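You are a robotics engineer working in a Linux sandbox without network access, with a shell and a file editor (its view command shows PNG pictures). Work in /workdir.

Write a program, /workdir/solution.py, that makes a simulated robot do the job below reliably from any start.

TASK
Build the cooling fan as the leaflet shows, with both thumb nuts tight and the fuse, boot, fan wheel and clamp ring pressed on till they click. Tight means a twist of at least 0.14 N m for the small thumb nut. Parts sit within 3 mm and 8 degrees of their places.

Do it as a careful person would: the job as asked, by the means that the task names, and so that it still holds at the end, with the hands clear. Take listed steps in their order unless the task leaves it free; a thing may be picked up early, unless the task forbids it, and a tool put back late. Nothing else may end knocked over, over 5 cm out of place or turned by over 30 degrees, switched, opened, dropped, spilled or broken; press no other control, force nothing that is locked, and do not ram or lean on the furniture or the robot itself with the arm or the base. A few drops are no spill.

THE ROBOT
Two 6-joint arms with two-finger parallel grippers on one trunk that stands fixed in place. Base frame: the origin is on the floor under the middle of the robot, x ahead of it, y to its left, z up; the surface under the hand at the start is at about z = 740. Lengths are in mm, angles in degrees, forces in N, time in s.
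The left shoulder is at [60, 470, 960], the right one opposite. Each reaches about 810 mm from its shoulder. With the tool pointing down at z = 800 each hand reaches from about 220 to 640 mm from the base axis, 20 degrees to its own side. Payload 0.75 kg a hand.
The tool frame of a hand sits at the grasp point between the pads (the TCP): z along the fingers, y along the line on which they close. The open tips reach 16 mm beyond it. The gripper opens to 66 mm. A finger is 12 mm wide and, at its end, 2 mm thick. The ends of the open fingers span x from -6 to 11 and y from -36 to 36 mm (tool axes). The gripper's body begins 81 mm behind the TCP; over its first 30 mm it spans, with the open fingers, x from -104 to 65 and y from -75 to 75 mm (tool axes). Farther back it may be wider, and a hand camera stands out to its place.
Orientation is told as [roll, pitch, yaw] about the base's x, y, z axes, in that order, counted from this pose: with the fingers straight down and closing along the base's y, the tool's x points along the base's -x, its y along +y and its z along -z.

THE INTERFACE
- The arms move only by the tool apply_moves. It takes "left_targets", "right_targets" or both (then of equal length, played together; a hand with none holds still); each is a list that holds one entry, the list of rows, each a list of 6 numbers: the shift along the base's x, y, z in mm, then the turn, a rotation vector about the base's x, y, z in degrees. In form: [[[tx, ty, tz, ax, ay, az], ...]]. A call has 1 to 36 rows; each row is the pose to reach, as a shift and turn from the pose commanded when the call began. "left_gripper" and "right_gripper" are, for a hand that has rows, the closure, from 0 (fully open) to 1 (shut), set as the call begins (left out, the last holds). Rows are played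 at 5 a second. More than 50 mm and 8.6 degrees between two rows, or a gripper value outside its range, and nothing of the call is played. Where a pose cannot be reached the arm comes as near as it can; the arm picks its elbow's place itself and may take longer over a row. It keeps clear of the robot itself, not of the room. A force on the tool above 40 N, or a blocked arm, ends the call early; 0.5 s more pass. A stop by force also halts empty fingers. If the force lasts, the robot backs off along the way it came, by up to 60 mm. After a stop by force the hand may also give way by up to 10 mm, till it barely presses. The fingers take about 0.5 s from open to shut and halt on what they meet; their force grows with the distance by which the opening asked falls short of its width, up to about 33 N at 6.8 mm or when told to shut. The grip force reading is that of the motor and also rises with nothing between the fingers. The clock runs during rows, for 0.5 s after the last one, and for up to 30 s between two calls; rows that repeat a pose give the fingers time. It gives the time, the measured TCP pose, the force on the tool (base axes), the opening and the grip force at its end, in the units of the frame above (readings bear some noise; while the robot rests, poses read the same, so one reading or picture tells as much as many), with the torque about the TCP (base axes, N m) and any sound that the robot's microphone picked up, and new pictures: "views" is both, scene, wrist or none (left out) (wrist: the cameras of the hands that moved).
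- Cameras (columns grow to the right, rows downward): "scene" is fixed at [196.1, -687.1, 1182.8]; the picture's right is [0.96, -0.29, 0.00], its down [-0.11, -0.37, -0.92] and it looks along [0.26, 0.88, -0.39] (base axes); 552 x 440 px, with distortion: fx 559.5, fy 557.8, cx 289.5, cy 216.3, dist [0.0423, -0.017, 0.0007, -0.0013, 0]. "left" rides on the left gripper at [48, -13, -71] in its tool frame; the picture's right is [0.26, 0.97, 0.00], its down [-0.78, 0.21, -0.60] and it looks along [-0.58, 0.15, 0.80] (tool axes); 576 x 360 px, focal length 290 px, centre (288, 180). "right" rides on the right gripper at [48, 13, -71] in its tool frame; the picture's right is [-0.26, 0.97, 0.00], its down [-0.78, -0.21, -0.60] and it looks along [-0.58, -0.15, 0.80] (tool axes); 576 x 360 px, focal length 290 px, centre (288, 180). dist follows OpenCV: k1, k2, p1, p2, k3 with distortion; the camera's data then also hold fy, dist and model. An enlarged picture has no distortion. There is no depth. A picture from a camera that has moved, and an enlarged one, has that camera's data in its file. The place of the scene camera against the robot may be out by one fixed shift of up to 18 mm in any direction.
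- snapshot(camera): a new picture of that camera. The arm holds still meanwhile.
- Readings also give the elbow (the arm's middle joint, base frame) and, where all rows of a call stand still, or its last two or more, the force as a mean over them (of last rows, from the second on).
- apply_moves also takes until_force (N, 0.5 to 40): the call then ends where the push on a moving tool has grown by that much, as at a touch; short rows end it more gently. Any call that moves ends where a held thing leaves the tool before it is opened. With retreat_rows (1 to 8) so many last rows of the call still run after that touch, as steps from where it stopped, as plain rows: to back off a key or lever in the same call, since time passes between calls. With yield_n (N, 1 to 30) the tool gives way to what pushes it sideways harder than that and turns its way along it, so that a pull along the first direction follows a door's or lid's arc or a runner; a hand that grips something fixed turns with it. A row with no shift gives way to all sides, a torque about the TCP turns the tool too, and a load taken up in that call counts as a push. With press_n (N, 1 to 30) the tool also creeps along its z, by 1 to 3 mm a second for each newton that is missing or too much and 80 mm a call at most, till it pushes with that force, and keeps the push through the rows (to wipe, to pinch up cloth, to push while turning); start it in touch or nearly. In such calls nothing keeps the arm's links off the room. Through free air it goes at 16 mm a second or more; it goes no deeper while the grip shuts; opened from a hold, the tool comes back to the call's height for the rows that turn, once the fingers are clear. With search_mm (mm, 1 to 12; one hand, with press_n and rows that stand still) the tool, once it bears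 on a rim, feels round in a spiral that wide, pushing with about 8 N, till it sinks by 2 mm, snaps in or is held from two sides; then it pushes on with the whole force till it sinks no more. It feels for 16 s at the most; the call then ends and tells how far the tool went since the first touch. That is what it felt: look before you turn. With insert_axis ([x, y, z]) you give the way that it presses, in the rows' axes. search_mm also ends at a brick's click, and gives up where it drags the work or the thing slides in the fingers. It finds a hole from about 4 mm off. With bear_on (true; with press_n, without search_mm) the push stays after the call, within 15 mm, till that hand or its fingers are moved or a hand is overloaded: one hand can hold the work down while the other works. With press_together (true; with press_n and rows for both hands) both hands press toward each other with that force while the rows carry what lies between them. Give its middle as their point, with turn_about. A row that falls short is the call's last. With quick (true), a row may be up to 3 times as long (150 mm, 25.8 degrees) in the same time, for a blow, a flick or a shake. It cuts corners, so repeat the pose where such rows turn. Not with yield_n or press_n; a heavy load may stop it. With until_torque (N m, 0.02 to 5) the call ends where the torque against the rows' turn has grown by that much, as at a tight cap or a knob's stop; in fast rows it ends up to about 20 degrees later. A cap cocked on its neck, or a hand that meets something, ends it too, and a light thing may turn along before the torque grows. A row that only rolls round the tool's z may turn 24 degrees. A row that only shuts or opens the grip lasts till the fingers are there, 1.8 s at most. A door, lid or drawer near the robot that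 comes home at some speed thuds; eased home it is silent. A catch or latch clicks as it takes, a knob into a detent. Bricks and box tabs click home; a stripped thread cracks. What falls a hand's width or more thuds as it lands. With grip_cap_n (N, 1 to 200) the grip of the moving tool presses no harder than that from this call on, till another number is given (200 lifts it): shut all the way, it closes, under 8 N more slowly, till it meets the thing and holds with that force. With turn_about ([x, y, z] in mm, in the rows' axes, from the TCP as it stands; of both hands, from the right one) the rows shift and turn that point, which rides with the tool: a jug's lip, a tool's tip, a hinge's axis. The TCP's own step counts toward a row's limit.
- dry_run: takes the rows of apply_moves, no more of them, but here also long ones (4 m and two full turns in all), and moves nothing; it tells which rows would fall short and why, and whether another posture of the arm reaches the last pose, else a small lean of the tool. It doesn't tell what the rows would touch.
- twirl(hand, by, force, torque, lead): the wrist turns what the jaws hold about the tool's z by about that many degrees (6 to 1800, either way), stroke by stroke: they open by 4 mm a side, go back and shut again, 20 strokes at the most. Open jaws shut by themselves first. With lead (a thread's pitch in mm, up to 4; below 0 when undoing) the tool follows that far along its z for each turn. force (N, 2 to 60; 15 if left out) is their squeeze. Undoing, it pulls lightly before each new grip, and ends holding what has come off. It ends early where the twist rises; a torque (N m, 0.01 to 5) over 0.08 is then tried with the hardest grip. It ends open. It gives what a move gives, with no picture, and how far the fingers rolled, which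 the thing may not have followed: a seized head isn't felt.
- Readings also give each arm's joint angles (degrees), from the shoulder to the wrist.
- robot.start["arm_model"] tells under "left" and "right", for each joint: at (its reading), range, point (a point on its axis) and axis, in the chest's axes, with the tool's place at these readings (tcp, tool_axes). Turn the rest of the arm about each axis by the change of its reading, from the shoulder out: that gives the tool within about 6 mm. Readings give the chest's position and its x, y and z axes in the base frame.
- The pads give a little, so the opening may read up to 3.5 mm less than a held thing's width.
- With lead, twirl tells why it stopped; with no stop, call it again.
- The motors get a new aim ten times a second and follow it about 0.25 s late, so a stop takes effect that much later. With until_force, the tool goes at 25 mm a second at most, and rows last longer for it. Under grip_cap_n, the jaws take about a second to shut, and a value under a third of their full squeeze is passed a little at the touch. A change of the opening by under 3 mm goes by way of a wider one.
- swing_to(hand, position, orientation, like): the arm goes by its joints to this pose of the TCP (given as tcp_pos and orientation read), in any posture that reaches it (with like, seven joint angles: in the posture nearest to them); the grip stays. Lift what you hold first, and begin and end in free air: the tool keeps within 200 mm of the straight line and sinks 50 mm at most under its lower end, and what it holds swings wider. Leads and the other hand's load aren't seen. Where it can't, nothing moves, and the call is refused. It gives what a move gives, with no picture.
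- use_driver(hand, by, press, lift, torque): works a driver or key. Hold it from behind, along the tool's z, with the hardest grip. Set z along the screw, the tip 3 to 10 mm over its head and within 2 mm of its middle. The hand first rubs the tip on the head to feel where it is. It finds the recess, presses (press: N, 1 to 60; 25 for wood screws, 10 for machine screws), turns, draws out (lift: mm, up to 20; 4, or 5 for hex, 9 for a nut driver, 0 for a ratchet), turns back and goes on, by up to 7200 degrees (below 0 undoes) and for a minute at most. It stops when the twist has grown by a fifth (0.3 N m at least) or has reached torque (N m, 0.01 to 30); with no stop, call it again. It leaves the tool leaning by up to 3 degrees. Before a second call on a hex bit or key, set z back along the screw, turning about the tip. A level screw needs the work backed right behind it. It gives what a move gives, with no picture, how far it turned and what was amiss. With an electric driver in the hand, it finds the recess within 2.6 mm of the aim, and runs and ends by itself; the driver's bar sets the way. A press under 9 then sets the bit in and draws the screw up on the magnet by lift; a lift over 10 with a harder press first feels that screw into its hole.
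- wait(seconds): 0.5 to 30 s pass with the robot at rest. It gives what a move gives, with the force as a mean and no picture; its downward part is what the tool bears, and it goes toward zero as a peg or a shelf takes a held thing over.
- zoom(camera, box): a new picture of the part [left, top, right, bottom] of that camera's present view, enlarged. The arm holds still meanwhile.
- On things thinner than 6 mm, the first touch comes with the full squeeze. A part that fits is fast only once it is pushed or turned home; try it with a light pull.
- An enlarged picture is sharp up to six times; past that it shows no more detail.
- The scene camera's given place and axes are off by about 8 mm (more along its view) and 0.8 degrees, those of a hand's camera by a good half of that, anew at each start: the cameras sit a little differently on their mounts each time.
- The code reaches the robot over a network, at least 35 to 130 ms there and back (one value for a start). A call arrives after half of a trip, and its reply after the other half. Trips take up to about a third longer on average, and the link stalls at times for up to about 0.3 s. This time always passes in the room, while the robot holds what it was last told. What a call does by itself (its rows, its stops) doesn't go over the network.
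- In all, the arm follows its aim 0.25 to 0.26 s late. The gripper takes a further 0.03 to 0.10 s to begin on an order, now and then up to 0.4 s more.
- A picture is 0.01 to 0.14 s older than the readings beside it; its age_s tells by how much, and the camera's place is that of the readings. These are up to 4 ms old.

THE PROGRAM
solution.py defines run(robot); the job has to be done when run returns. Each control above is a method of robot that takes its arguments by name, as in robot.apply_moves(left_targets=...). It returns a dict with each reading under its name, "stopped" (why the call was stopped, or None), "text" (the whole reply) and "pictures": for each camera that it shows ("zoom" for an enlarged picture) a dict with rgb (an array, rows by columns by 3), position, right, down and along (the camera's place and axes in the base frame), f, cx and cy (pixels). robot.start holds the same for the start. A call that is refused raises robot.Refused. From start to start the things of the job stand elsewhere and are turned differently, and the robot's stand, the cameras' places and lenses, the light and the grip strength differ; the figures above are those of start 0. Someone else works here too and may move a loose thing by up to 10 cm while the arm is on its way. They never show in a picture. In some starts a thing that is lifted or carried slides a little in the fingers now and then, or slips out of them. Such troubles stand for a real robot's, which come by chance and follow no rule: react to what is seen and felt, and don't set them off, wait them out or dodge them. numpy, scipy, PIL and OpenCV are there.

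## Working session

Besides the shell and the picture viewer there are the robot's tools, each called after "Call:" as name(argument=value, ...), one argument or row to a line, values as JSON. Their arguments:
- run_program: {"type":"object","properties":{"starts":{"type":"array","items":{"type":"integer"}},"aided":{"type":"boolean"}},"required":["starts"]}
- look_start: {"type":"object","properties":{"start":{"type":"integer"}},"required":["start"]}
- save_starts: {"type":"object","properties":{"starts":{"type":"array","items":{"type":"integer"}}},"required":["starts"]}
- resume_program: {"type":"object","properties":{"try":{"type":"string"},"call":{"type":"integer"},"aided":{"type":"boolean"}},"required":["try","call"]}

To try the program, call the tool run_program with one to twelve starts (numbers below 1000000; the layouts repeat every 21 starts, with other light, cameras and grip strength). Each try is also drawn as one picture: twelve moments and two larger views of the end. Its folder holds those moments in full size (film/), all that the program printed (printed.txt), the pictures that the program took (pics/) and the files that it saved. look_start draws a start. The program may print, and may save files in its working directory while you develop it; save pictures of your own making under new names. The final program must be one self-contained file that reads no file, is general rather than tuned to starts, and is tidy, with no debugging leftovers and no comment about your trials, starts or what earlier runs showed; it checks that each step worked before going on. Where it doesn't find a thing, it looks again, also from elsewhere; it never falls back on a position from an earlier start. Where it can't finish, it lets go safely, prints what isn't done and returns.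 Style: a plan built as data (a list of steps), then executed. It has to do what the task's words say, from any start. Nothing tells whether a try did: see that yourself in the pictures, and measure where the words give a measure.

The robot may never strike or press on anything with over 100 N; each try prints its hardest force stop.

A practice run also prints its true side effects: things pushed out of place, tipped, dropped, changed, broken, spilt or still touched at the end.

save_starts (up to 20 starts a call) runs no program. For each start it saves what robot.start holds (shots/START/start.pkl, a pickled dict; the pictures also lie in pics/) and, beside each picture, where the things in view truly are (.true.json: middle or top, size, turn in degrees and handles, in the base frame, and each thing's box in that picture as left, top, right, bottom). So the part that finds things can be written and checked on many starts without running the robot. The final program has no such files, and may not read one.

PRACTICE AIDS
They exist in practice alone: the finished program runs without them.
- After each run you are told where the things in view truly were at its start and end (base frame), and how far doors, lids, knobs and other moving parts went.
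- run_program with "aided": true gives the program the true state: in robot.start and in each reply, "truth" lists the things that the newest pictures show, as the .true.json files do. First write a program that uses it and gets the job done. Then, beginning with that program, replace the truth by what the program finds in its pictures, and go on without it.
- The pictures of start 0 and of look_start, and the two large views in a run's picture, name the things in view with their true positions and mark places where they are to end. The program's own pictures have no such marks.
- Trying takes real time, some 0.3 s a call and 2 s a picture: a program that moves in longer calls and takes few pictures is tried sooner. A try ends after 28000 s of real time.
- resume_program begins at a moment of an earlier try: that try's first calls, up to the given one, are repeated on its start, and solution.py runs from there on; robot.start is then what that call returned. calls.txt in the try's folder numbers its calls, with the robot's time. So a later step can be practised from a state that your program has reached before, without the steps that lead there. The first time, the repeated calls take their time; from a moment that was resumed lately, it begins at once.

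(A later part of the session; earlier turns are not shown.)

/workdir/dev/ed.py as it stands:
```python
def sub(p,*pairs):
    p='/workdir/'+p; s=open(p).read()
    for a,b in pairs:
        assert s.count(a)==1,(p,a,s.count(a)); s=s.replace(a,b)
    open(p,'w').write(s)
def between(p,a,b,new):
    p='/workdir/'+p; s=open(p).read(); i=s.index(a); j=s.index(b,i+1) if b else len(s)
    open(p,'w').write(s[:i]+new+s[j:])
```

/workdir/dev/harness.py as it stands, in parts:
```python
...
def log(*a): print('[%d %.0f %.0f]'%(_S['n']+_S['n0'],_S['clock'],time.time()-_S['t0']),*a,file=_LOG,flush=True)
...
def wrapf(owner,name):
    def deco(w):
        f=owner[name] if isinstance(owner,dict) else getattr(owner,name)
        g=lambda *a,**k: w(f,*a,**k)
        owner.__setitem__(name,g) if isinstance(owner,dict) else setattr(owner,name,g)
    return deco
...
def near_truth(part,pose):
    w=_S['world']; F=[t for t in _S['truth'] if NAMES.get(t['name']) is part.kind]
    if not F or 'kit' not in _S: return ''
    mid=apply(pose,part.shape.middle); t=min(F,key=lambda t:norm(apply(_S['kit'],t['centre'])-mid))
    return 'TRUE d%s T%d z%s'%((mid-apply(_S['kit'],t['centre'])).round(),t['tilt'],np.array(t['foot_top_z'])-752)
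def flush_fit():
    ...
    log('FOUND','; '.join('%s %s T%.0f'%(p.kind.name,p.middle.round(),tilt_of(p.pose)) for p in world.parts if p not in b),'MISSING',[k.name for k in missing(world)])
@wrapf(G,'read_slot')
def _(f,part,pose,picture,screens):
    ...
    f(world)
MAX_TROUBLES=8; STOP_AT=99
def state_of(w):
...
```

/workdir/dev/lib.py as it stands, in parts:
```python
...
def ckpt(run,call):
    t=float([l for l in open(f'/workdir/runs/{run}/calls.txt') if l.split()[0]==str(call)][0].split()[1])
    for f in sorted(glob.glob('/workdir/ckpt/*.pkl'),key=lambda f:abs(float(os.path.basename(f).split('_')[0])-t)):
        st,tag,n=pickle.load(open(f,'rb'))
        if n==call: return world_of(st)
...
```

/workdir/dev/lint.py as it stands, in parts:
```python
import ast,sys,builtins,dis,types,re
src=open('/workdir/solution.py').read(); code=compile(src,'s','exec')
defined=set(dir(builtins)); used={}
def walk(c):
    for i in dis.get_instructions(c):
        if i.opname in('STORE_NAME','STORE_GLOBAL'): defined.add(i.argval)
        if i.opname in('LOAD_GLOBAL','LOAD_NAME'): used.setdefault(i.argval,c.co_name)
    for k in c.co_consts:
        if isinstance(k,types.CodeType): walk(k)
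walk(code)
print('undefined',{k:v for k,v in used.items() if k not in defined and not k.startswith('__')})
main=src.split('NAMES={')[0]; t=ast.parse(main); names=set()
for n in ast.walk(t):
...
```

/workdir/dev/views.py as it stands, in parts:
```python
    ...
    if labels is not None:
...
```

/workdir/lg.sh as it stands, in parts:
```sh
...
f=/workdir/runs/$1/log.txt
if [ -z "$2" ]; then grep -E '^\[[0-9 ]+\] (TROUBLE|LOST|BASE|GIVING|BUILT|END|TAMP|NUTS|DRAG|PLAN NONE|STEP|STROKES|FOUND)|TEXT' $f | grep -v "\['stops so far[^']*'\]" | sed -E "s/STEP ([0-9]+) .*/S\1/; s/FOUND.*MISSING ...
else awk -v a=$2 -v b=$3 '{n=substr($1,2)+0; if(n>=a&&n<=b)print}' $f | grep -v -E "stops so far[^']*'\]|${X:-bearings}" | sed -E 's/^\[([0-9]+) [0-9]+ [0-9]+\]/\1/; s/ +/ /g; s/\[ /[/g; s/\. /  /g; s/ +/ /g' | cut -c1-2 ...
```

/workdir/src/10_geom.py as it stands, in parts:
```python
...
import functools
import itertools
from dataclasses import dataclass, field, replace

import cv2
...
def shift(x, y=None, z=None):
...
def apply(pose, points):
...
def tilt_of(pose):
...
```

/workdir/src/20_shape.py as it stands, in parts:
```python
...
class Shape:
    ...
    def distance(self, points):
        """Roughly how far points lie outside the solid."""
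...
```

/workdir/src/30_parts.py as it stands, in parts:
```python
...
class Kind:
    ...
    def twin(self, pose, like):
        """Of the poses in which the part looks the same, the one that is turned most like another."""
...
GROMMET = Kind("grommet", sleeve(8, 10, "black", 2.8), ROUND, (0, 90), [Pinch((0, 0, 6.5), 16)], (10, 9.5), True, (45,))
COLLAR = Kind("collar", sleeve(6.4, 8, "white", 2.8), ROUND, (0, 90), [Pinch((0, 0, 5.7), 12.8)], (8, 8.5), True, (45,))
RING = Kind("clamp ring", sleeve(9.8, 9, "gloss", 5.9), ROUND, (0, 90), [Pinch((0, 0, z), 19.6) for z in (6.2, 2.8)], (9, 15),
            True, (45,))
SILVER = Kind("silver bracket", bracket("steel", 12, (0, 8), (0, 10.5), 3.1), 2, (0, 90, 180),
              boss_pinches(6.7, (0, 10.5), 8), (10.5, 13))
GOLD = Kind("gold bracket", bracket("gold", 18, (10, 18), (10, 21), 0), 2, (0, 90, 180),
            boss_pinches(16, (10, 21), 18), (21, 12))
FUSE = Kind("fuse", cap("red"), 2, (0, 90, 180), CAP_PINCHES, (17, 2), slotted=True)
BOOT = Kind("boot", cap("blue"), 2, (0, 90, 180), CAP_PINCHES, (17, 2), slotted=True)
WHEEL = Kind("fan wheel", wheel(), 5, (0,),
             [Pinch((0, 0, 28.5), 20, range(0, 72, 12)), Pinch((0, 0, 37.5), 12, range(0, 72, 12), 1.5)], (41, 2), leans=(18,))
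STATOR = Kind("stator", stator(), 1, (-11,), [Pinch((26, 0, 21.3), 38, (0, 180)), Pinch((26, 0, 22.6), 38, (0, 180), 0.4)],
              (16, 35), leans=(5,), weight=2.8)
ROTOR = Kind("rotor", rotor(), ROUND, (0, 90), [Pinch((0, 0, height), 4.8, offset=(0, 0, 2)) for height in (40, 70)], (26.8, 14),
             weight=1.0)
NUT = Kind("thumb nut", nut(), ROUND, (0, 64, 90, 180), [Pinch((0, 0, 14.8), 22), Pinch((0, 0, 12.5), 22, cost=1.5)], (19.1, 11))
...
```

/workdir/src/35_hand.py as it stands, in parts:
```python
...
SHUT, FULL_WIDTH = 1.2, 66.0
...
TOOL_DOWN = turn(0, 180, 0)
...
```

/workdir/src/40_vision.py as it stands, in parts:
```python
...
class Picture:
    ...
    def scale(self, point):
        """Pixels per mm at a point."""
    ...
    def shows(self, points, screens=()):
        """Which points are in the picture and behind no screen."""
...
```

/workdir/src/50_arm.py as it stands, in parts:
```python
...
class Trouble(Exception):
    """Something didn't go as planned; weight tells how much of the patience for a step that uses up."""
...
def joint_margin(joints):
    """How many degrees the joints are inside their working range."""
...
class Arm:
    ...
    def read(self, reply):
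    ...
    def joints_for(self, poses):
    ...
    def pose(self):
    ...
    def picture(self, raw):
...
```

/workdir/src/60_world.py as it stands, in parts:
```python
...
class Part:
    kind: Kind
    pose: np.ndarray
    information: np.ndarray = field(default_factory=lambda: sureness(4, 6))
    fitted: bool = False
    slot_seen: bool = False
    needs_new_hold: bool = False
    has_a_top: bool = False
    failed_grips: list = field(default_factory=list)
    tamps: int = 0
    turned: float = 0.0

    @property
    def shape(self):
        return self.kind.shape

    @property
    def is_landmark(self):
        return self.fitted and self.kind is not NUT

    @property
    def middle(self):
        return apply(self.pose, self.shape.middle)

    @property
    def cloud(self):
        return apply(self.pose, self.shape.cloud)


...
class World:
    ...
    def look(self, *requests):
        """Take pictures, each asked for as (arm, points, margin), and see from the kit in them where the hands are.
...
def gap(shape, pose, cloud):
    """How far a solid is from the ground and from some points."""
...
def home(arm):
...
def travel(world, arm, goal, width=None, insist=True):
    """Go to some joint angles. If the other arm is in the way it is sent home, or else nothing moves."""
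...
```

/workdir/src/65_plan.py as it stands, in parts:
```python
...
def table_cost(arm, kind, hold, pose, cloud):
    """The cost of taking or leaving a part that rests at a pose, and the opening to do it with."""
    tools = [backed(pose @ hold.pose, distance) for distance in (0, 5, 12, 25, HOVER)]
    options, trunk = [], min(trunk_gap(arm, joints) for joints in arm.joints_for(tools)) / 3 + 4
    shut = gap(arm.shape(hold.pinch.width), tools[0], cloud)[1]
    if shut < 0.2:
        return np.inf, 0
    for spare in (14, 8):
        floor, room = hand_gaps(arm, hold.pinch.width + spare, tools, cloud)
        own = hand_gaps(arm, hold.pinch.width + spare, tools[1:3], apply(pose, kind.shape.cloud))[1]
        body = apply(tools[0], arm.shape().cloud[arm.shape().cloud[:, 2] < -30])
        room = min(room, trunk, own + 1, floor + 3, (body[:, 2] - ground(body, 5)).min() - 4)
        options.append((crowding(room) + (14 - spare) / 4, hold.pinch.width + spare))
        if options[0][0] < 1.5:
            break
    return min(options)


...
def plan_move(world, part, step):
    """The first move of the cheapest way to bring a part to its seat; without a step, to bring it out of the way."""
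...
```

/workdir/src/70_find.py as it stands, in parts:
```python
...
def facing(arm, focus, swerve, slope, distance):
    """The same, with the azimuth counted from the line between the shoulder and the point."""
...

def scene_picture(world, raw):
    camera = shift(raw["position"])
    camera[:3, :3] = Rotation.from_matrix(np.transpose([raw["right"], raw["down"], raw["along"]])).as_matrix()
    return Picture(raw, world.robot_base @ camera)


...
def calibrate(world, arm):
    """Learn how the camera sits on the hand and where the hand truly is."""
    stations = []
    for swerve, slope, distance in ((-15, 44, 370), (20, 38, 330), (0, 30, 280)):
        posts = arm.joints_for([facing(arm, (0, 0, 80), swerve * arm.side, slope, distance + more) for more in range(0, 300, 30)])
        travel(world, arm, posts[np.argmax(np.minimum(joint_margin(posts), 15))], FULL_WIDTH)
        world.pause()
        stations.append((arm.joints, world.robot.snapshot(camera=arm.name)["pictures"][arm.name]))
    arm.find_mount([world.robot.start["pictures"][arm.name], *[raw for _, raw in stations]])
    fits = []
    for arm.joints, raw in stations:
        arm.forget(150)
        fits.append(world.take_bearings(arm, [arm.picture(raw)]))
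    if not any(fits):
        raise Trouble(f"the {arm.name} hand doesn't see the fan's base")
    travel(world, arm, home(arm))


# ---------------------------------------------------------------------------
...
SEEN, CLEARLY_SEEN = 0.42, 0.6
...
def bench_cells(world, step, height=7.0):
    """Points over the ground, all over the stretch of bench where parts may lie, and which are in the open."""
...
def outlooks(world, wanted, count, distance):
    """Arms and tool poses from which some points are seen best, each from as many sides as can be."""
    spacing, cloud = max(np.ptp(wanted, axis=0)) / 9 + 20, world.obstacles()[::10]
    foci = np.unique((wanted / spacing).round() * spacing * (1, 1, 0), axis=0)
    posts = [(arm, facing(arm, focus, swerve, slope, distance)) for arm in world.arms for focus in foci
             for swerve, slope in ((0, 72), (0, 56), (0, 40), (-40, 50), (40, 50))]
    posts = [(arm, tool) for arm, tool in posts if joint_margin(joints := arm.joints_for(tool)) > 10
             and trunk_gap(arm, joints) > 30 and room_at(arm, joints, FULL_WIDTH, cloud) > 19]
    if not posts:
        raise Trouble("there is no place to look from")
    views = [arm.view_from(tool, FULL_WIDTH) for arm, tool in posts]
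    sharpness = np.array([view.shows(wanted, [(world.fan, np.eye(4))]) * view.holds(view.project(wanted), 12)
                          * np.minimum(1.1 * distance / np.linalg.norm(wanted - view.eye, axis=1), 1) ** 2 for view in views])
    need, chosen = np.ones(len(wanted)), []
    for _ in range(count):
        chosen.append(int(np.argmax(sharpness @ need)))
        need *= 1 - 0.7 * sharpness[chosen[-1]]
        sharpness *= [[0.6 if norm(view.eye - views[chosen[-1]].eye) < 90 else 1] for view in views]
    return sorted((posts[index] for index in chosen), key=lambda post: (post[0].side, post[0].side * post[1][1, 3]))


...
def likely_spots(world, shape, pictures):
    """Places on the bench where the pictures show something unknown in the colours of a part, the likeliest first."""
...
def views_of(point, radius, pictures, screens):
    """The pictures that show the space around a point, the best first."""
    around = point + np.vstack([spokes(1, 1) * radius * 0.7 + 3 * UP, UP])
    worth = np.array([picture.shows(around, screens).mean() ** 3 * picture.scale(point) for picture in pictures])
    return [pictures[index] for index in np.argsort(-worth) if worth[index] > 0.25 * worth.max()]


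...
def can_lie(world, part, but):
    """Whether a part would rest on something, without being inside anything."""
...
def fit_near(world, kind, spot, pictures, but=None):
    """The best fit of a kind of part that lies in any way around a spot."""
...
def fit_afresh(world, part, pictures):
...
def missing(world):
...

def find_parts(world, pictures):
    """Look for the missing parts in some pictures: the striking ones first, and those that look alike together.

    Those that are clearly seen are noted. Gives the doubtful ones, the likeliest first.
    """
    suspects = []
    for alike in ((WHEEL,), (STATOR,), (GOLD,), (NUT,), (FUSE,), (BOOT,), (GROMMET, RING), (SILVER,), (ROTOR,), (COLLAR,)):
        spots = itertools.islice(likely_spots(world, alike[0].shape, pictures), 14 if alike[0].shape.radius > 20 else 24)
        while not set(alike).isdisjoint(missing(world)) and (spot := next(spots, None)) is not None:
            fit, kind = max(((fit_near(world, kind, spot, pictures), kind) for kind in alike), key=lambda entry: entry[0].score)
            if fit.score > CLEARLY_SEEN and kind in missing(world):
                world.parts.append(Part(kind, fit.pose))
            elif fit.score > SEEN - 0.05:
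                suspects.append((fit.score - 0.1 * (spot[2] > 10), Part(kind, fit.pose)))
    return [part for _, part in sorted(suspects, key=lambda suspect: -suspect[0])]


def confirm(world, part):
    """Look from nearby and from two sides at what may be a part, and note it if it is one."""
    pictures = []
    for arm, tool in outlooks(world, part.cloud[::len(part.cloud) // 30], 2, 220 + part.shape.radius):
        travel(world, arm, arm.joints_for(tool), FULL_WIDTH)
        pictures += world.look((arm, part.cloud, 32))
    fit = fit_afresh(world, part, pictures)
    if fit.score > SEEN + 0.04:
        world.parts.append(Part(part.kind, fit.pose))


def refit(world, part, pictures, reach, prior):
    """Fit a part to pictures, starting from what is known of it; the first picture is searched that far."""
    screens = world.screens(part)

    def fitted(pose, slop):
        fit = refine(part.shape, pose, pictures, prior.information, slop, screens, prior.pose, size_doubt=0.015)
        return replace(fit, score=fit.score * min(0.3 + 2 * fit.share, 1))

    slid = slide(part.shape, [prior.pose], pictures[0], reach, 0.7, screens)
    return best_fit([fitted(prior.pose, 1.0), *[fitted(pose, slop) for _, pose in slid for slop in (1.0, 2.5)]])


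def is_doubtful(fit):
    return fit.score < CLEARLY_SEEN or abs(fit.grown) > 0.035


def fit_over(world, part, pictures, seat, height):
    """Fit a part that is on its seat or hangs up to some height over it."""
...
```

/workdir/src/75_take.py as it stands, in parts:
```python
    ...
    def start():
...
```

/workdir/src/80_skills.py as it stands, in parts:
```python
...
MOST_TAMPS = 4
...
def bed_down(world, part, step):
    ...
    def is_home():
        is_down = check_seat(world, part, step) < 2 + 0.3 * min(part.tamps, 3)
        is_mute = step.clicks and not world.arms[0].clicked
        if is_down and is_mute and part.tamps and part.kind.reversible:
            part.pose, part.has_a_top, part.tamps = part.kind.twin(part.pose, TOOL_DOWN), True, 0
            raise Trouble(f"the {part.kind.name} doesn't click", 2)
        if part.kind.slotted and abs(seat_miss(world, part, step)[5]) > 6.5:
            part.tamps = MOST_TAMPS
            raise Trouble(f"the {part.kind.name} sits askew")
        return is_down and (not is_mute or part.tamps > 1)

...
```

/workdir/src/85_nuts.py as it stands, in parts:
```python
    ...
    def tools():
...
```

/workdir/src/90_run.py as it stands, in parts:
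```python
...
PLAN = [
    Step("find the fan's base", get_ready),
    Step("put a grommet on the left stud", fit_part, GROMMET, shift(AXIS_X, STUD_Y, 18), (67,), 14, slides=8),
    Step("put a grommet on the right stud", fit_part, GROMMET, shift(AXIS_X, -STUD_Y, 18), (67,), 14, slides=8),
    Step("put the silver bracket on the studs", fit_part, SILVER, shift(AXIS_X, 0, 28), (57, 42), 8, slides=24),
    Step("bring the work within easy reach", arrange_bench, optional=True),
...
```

```bash
cd /workdir; python - <<'EOF'
exec(open('/workdir/dev/ed.py').read())
sub('src/10_geom.py',("import itertools\n","import itertools\nimport re\n"))
between('src/70_find.py','def find_parts(world, pictures):','def refit(','''def confirm(world, part):
    """Look from nearby and from two sides at what may be a part, and note it if it is one."""
    pictures = []
    for arm, tool in outlooks(world, part.cloud[::len(part.cloud) // 30], 2, 220 + part.shape.radius):
        travel(world, arm, arm.joints_for(tool), FULL_WIDTH)
        pictures += world.look((arm, part.cloud, 32))
    fit = fit_afresh(world, part, pictures)
    if fit.score > SEEN + 0.04:
        world.parts.append(Part(part.kind, fit.pose))


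def find_parts(world, pictures):
    """Look for the missing parts in some pictures: the striking ones first, and those that look alike together."""
    for alike in ((WHEEL,), (STATOR,), (GOLD,), (NUT,), (FUSE,), (BOOT,), (GROMMET, RING), (SILVER,), (ROTOR,), (COLLAR,)):
        suspects, spots = [], itertools.islice(likely_spots(world, alike[0].shape, pictures), 14 if alike[0].shape.radius > 20 else 24)
        while not set(alike).isdisjoint(missing(world)) and (spot := next(spots, None)) is not None:
            fit, kind = max(((fit_near(world, kind, spot, pictures), kind) for kind in alike), key=lambda entry: entry[0].score)
            score = fit.score - 0.06 * (spot[2] > 10)
            if score > CLEARLY_SEEN and kind in missing(world):
                world.parts.append(Part(kind, fit.pose))
            elif score > SEEN - 0.06:
                suspects.append((score, Part(kind, fit.pose)))
        for _, suspect in sorted(suspects, key=lambda entry: -entry[0])[:5]:
            if suspect.kind in missing(world) and can_lie(world, suspect, None):
                confirm(world, suspect)


''')
sub('src/70_find.py',
("""        posts = arm.joints_for([facing(arm, (0, 0, 80), swerve * arm.side, slope, distance + more) for more in range(0, 300, 30)])
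        travel(world, arm, posts[np.argmax(np.minimum(joint_margin(posts), 15))], FULL_WIDTH)
""","""        stand_back(world, arm, swerve, slope, distance)
"""),
("""def scene_picture(""",'''def stand_back(world, arm, swerve, slope, distance):
    """Bring a hand to where it looks at the fan from at least some distance."""
    posts = arm.joints_for([facing(arm, (0, 0, 80), swerve * arm.side, slope, distance + more) for more in range(0, 300, 30)])
    travel(world, arm, posts[np.argmax(np.minimum(joint_margin(posts), 15))], FULL_WIDTH)


def scene_picture('''),
("""    if not posts:
        raise Trouble("there is no place to look from")
""","""    if not posts:
        return []
"""),
("    worth = np.array([picture.shows(around, screens).mean() ** 3 * picture.scale(point) for picture in pictures])\n",
 "    worth = np.array([picture.shows(around, screens).mean() ** 3 * picture.scale(point) for picture in pictures])\n"))
sub('src/90_run.py',("                travel(world, arm, home(arm))\n","                travel(world, arm, home(arm))\n                stand_back(world, arm, 0, 36, 400)\n"))
sub('src/60_world.py',("    tamps: int = 0\n","    tamps: int = 0\n    skew_allowed: float = 6.0\n"))
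sub('src/80_skills.py',("""[5]) > 6.5:
            part.tamps = MOST_TAMPS
""","""[5]) > part.skew_allowed:
            part.tamps, part.skew_allowed = MOST_TAMPS, part.skew_allowed + 0.7
"""))
sub('dev/harness.py',("'TRUE d%s T%d z%s'%((mid-apply(_S['kit'],t['centre'])).round(),t['tilt'],","'TRUE d%s T%d Y%d z%s'%((mid-apply(_S['kit'],t['centre'])).round(),t['tilt'],t['yaw'],"),
("@wrapf(G,'read_slot')","""@wrapf(G,'confirm')
def _(f,world,part):
    n=len(world.parts); f(world,part); log('CONFIRM',part.kind.name,part.middle.round(),len(world.parts)>n,_S.get('af'))
@wrapf(G,'fit_afresh')
def _(f,world,part,pictures):
    r=f(world,part,pictures); _S['af']='%.2f'%r.score; return r
@wrapf(G,'read_slot')"""),("MAX_TROUBLES=8","MAX_TROUBLES=14"))
EOF
sed -i 's/STROKES|FOUND)/STROKES|FOUND|CONFIRM)/' lg.sh
./build.sh dev/truth.py dev/harness.py; python dev/lint.py; cd dev; export OMP_NUM_THREADS=1; (python plans.py 0 1 2 3 4 5 6 7 8 9 10 > /tmp/c1.txt &  python plans.py 11 12 13 14 15 16 17 18 19 20 > /tmp/c2.txt; wait); cat /tmp/c1.txt /tmp/c2.txt; python - <<'EOF'
from lib import *
w=ckpt('036_start11',1173); p=[p for p in w.parts if p.kind is RING][0]
p.pose,p.has_a_top=RING.twin(p.pose,TOOL_DOWN),True
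for _ in range(4):
    m=plan_move(w,p,PLAN[-1]); print(m.arm.name,m.hold.pinch.point,180-tilt_of(m.start@m.hold.pose),180-tilt_of(m.end@m.hold.pose),m.end[:3,3],tilt_of(m.end)); p.pose=m.end
    if m.is_last: break
for spot in ((-45,316),(145,-217),(-265,0),(100,20),(-200,-340),(60,0)):
    q=Part(COLLAR,shift(*spot,0)); t=time.time(); print(spot,[(a.name,T[:3,3].round()) for a,T in outlooks(w,q.cloud[::len(q.cloud)//30],2,228)],time.time()-t)
cells,o=bench_cells(w,30); t=time.time(); print(len(outlooks(w,cells[o],12,280)),time.time()-t)
EOF
```

```text
2840 solution.py
undefined {}
unused [] long lines 4
0 grom:L0>0 grom:L15>15 silv:L5>5 (boot l35) stat:L0>15 roto:L15>15p1 coll:L5>5 gold:L10>10 thum:L30>30 thum:R40>40 fuse:R15>15L15>15 boot:L20>20 fan :R50>50 clam:L5>5
1 grom:L35>35 grom:NOWAY silv:L45>45p1 dragr-25,-21 stat:L22>9R36>25v4 roto:R45>45p1 coll:L40>40v4 gold:R35>35 thum:R20>20 thum:R15>15 fuse:R30>30 boot:R30>30p4R45>45R25>25(5s) fan :R20>20 clam:R20>20
2 grom:L45>45 grom:L15>15R30>30 silv:R45>45p1 (gold r15)dragl-39,20 stat:L3>11R56>45p1v16 roto:L40>40p1 coll:R30>30v4 gold:R35>35p2 thum:R40>40 thum:R25>25 fuse:R25>25L40>40p3 boot:R35>35p3 fan :R35>35 clam:R21>75(5s)
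3 grom:L5>5 grom:NOWAY silv:L15>15 (coll l30) stat:L10>15 roto:L25>65 coll:L15>15 gold:L15>15 thum:L5>5 thum:L15>15 fuse:R30>30L15>15 boot:L30>30 fan :L45>45 clam:R15>15L10>10
4 grom:L10>10 grom:L20>20 silv:L15>15  stat:L9>20 roto:L20>20p1 coll:L15>15 gold:R40>40p1 thum:L10>10 thum:L25>25 fuse:R5>5L20>20 boot:L25>25 fan :R35>35 clam:R35>35
5 grom:L30>30 grom:L40>40 silv:L35>35p1 dragr-26,-25(thum r40) stat:L45>45p1v16 roto:L30>60 coll:L30>30v4 gold:L40>40 thum:L25>25 thum:L40>40 fuse:R45>45p1 boot:R40>40 fan :R30>30 clam:R25>25
6 grom:L10>10 grom:L20>20 silv:L15>15  stat:L15>20 roto:L15>15 coll:L10>10 gold:L20>20 thum:L10>10 thum:R30>30 fuse:L25>25 boot:L30>30 fan :R40>40 clam:R35>35
7 grom:L25>25 grom:L40>40 silv:L35>35p1 dragl-29,15 stat:L26>30v8 roto:L25>25 coll:L25>25v4 gold:R35>35p1 thum:R40>40 thum:R25>25 fuse:R5>5L40>40 boot:R25>25L40>40 fan :R35>35 clam:L25>25
8 grom:L15>15 grom:L40>40 silv:L30>30  stat:L24>35v12 roto:L20>20 coll:R25>25v4 gold:L30>30 thum:L15>15 thum:R20>20 fuse:R45>45p1 boot:R40>40 fan :R30>30 clam:R25>25(8s)
9 grom:L35>35 grom:L45>45 silv:L45>45p1 dragr-25,-21 stat:L16>6R36>25v4 roto:R40>40p1 coll:L40>40v4 gold:R10>10p3R45>45p4(5s) thum:R20>20 thum:R15>15 fuse:R30>30p1 boot:R35>35 fan :R20>20 clam:R35>35
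10 grom:L15>15 grom:L30>30 silv:L30>30 (thum l40) stat:L24>35v12 roto:L20>20 coll:L25>25v4 gold:L30>30 thum:L15>15 thum:R20>20 fuse:L45>45 boot:R40>40 fan :R30>30 clam:L25>25
11 grom:L25>25 grom:L30>30 silv:L30>30 (thum r35) stat:L31>35v12 roto:R25>25 coll:L25>25v4 gold:R35>35 thum:R45>45p1R50>40 thum:R20>20 fuse:L30>30p1 boot:L40>40 fan :R25>25 clam:L25>25
12 grom:L10>10 grom:L25>25 silv:L15>15 (thum l40) stat:L14>20v8 roto:R35>35p1 coll:L15>15 gold:R40>40p1 thum:L10>10 thum:L20>20 fuse:L20>20 boot:R0>0L25>25 fan :R35>35 clam:R35>35
13 grom:L10>10 grom:L30>30 silv:L15>15 (coll l35) stat:L16>20 roto:L15>15 coll:L15>15 gold:R40>40p1 thum:L10>10 thum:L20>20 fuse:L20>20 boot:R25>25L30>30 fan :R40>40 clam:L15>15
14 grom:L25>25 grom:L40>40 silv:L35>35p1 dragr-26,-25 stat:L26>14R46>35v12 roto:L30>30p1 coll:L30>30v4 gold:R35>35 thum:R27>40 thum:R20>20 fuse:R45>45p1 boot:R45>45p4R40>40 fan :R30>30 clam:L30>30
15 grom:L15>15 grom:L30>30 silv:L30>30 (thum l40) stat:L24>35v12 roto:L20>20 coll:R25>25v4 gold:R30>30 thum:L15>15 thum:R25>25 fuse:R15>15p6L40>50L35>35(9s) boot:R35>35 fan :R25>25 clam:R25>25
16 grom:L10>10 grom:L20>20 silv:L20>20 (boot l40) stat:L10>25v4 roto:R55>55p1 coll:L15>15 gold:L25>25 thum:R25>25L10>10 thum:L30>30 fuse:L20>20 boot:L25>25 fan :R55>55 clam:L25>25
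17 grom:L0>0 grom:L10>10 silv:L15>15  stat:L14>15 roto:L5>5 coll:L5>5 gold:L10>10 thum:L5>5 thum:L10>10 fuse:L15>15 boot:L15>15 fan :R50>50 clam:R45>45
18 grom:L20>20 grom:L30>30 silv:L30>30p1 (gold l25)(boot l15)dragl-27,18 stat:L14>25v4 roto:L45>45 coll:L25>25v4 gold:L25>25 thum:L15>15 thum:R55>55 fuse:L40>40p1 boot:L25>25 fan :R50>50L20>20 clam:L20>20
19 grom:L15>15 grom:L30>30 silv:L30>30 (thum l45)dragl-16,13 stat:L21>25v4 roto:L35>35p1 coll:L20>20v4 gold:R10>10L25>25 thum:R10>10L15>15 thum:L25>25 fuse:L25>25 boot:R25>25L35>35 fan :L20>20 clam:L20>20(7s)
20 grom:L35>35 grom:R40>40 silv:R30>30p1 dragr-29,-14 stat:L16>6R36>25v4 roto:R20>20 coll:L40>40v4 gold:R25>25 thum:R20>20 thum:R15>15 fuse:R35>35 boot:R25>25p1 fan :R20>20 clam:R38>65(11s)
left (0, 0, 2.8) 39.48362015063475 50.00000000009612 [-102.25  196.1     9.8 ] 90.0
left (0, 0, 6.2) 45.00000000011457 45.000000000114596 [-10.88  -0.43 122.  ] 0.00011459665254114654
(-45, 316) [('left', array([-89., 310., 135.])), ('left', array([-149.,  333.,   90.]))] 0.015236854553222656
(145, -217) [('right', array([  39., -191.,  106.])), ('right', array([  55., -249.,  115.]))] 0.01050114631652832
(-265, 0) [('left', array([-302.,   41.,  135.])), ('left', array([-254.,   91.,  108.]))] 0.014827728271484375
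(100, 20) [] 0.01015782356262207
(-200, -340) [('right', array([-253., -368.,  133.])), ('right', array([-239., -432.,  106.]))] 0.012571096420288086
(60, 0) [] 0.004778385162353516
12 0.25727152824401855
```

```bash
cd /workdir; python - <<'EOF'
exec(open('/workdir/dev/ed.py').read())
sub('src/65_plan.py',("""    shut = gap(arm.shape(hold.pinch.width), tools[0], cloud)[1]
    if shut < 0.2:
""","""    if pose[2, 3] > 60 and gap(arm.shape(hold.pinch.width), tools[0], cloud)[1] < 0.2:
"""))
sub('src/70_find.py',("""    if not posts:
        return []
""","""    if not posts:
        return outlooks(world, wanted, count, distance + 40) if distance < 500 else []
"""))
EOF
./build.sh dev/truth.py dev/harness.py; python dev/lint.py; cd dev; export OMP_NUM_THREADS=1; python plans.py 1 | cut -c1-60; cat det1.py; sed -i 's/^from lib import \*/from lib import *\nimport lib; lib._m.confirm=lambda w,p:(print("  confirm",p.kind.name,p.middle.round()),w.parts.append(p))/' det1.py; (python det1.py 4 42 43 > /tmp/c1.txt & python det1.py 44 47 48 > /tmp/c2.txt; wait); cat /tmp/c1.txt /tmp/c2.txt | cut -c1-250
```

```text
2839 solution.py
undefined {}
unused [] long lines 4
1 grom:L35>35 grom:R31>10R45>45(9s) silv:L45>45p1 dragr-25,-
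from lib import *
cv2.setNumThreads(1)
import lib; DBG=[]; _o=fit_near
def _f(w,k,*a):
    f=_o(w,k,*a); DBG.append((k,f)); return f
lib._m.fit_near=_f
for s in map(int,sys.argv[1:]):
    w,P,T=loadsurvey(s); t0=time.time(); DBG.clear(); find_parts(w,P); msg=[]; lo=(9,''); hi=(0,'')
    for t in T:
        c=[p for p in w.parts if p.kind is t.kind and norm(p.middle-t.middle)<14]
        sc=max([f.score for k,f in DBG if k is t.kind and norm(apply(f.pose,k.shape.middle)-t.middle)<14],default=0); lo=min(lo,(round(sc,2),t.kind.name))
        if not c: msg.append('MISS %s %s %.2f'%(t.kind.name,t.middle.round(),sc))
        else:
            a,b=tilt_of(c[0].pose),tilt_of(t.pose)
            if t.kind.reversible or t.kind in(FUSE,BOOT): a,b=min(a,180-a),min(b,180-b)
            if abs(a-b)>17: msg.append('tilt %s %.0f/%.0f'%(t.kind.name,a,b))
    for k,f in DBG:
        m=apply(f.pose,k.shape.middle)
        if not any(t.kind is k and norm(m-t.middle)<max(14,k.shape.radius) for t in T):
            on=[t.kind.name for t in T if norm(m-t.middle)<max(14,t.shape.radius)]
            hi=max(hi,(round(f.score,2),k.name+str(on or m.round())))
    for p in w.parts:
        if not any(t.kind is p.kind and norm(p.middle-t.middle)<14 for t in T): msg.append('FALSE %s %s'%(p.kind.name,p.middle.round()))
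    print(s,'%.0fs'%(time.time()-t0),'lo',*lo,'hi',*hi,'|','; '.join(msg),flush=True)
    pickle.dump([(p.kind.name,p.pose) for p in w.parts],open(f'/tmp/found{s}.pkl','wb'))
4 51s lo 0 clamp ring hi 0.52 grommet['clamp ring'] | tilt collar 23/0; MISS clamp ring [-237. -305.   -8.] 0.00
  confirm stator [ 60. 309.  13.]
42 64s lo 0.59 stator hi 0.52 grommet['clamp ring'] | 
  confirm boot [ 141. -217.   -7.]
43 44s lo 0.58 boot hi 0.58 clamp ring['grommet'] | 
44 37s lo 0.63 gold bracket hi 0.56 grommet['clamp ring'] | 
47 25s lo 0.62 stator hi 0.49 grommet['clamp ring'] | 
48 36s lo 0.63 grommet hi 0.57 grommet['clamp ring'] | 
```

Call:
run_program(
  starts=[2,32],
  aided=true,
)

```text
start 2: the program crashed; ended at 81 s after 128 calls; force stops 0; side effects: none; picture: runs/037_start2/film.png
truly, at the start (base frame, mm): rubber grommet middle [600.0, 209.0, 757.0], turned 4.0 degrees; rubber grommet middle [517.0, 204.0, 757.0], turned 82.0 degrees; silver bearing bracket middle [491.0, 2.0, 758.0], turned 12.0 degrees; motor stator middle [434.0, 81.0, 762.0], turned 85.0 degrees; motor rotor middle [654.0, 262.0, 781.0], turned -177.0 degrees; nylon collar middle [577.0, -184.0, 756.0], turned 27.0 degrees; gold bearing bracket middle [501.0, -71.0, 762.0], turned -105.0 degrees; small thumb nut middle [501.0, -365.0, 749.0], turned -30.0 degrees; small thumb nut middle [414.0, -55.0, 749.0], turned 85.0 degrees; red thermal fuse middle [612.0, -151.0, 760.0], turned 4.0 degrees; blue terminal boot middle [618.0, -345.0, 748.0], turned 157.0 degrees; fan wheel middle [502.0, -285.0, 772.0], turned -1.0 degrees; clamp ring middle [453.0, -172.0, 749.0], turned 86.0 degrees; fan bracket middle [612.0, -40.0, 794.0], turned -90.0 degrees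; fan job board middle [605.0, -40.0, 752.0], turned -90.0 degrees
truly, at the end (base frame, mm): rubber grommet middle [600.0, 209.0, 757.0], turned 4.0 degrees; rubber grommet middle [517.0, 204.0, 757.0], turned 82.0 degrees; silver bearing bracket middle [491.0, 2.0, 758.0], turned 12.0 degrees; motor stator middle [434.0, 81.0, 762.0], turned 85.0 degrees; motor rotor middle [654.0, 262.0, 781.0], turned -177.0 degrees; nylon collar middle [577.0, -184.0, 756.0], turned 27.0 degrees; gold bearing bracket middle [501.0, -71.0, 762.0], turned -105.0 degrees; small thumb nut middle [501.0, -365.0, 749.0], turned -30.0 degrees; small thumb nut middle [414.0, -55.0, 749.0], turned 85.0 degrees; red thermal fuse middle [612.0, -151.0, 760.0], turned 4.0 degrees; blue terminal boot middle [618.0, -345.0, 748.0], turned 157.0 degrees; fan wheel middle [502.0, -285.0, 772.0], turned -1.0 degrees; clamp ring middle [453.0, -172.0, 749.0], turned 86.0 degrees; fan bracket middle [612.0, -40.0, 794.0], turned -90.0 degrees
Traceback (most recent call last):
  File "solution.py", line 2833, in run
    log('STEP',i,step.task); t=carry_out(w,logged(step,i))
                               ~~~~~~~~~^^^^^^^^^^^^^^^^^^
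  File "solution.py", line 2617, in carry_out
    if step.action(world, step):
       ~~~~~~~~~~~^^^^^^^^^^^^^
  File "solution.py", line 2814, in action
    r=step.action(world,s)
  File "solution.py", line 2461, in fit_part
    search(world, step)
    ~~~~~~^^^^^^^^^^^^^
  File "solution.py", line 1930, in search
    for suspect in find_parts(world, pictures)[:8]:
                   ~~~~~~~~~~~~~~~~~~~~~~~~~~~^^^^
TypeError: 'NoneType' object is not subscriptable

start 32: the program crashed; ended at 84 s after 128 calls; force stops 0; side effects: none; picture: runs/037_start32/film.png
truly, at the start (base frame, mm): rubber grommet middle [329.0, -99.0, 745.0], turned -116.0 degrees; rubber grommet middle [533.0, 208.0, 757.0], turned 72.0 degrees; silver bearing bracket middle [498.0, 317.0, 753.0], turned -85.0 degrees; motor stator middle [339.0, 230.0, 762.0], turned 86.0 degrees; motor rotor middle [479.0, -127.0, 793.0], turned -74.0 degrees; nylon collar middle [328.0, -8.0, 744.0], turned -99.0 degrees; gold bearing bracket middle [440.0, -274.0, 758.0], turned -55.0 degrees; small thumb nut middle [384.0, -321.0, 749.0], turned -162.0 degrees; small thumb nut middle [609.0, -47.0, 761.0], turned -72.0 degrees; red thermal fuse middle [398.0, -29.0, 760.0], turned -113.0 degrees; blue terminal boot middle [412.0, 55.0, 760.0], turned -76.0 degrees; fan wheel middle [570.0, -266.0, 772.0], turned 111.0 degrees; clamp ring middle [336.0, -46.0, 744.0], turned -133.0 degrees; fan bracket middle [512.0, 10.0, 794.0], turned -90.0 degrees; fan job board middle [505.0, 10.0, 752.0], turned -90.0 degrees
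truly, at the end (base frame, mm): rubber grommet middle [329.0, -99.0, 745.0], turned -116.0 degrees; rubber grommet middle [533.0, 208.0, 757.0], turned 72.0 degrees; silver bearing bracket middle [498.0, 317.0, 753.0], turned -85.0 degrees; motor stator middle [339.0, 230.0, 762.0], turned 86.0 degrees; motor rotor middle [479.0, -127.0, 793.0], turned -74.0 degrees; nylon collar middle [328.0, -8.0, 744.0], turned -99.0 degrees; gold bearing bracket middle [440.0, -274.0, 758.0], turned -55.0 degrees; small thumb nut middle [384.0, -321.0, 749.0], turned -162.0 degrees; small thumb nut middle [609.0, -47.0, 761.0], turned -72.0 degrees; red thermal fuse middle [398.0, -29.0, 760.0], turned -113.0 degrees; blue terminal boot middle [412.0, 55.0, 760.0], turned -76.0 degrees; fan wheel middle [570.0, -266.0, 772.0], turned 111.0 degrees; clamp ring middle [336.0, -46.0, 744.0], turned -133.0 degrees
Traceback (most recent call last):
  File "solution.py", line 2833, in run
    log('STEP',i,step.task); t=carry_out(w,logged(step,i))
                               ~~~~~~~~~^^^^^^^^^^^^^^^^^^
  File "solution.py", line 2617, in carry_out
    if step.action(world, step):
       ~~~~~~~~~~~^^^^^^^^^^^^^
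  File "solution.py", line 2814, in action
    r=step.action(world,s)
  File "solution.py", line 2461, in fit_part
    search(world, step)
    ~~~~~~^^^^^^^^^^^^^
  File "solution.py", line 1930, in search
    for suspect in find_parts(world, pictures)[:8]:
                   ~~~~~~~~~~~~~~~~~~~~~~~~~~~^^^^
TypeError: 'NoneType' object is not subscriptable
```

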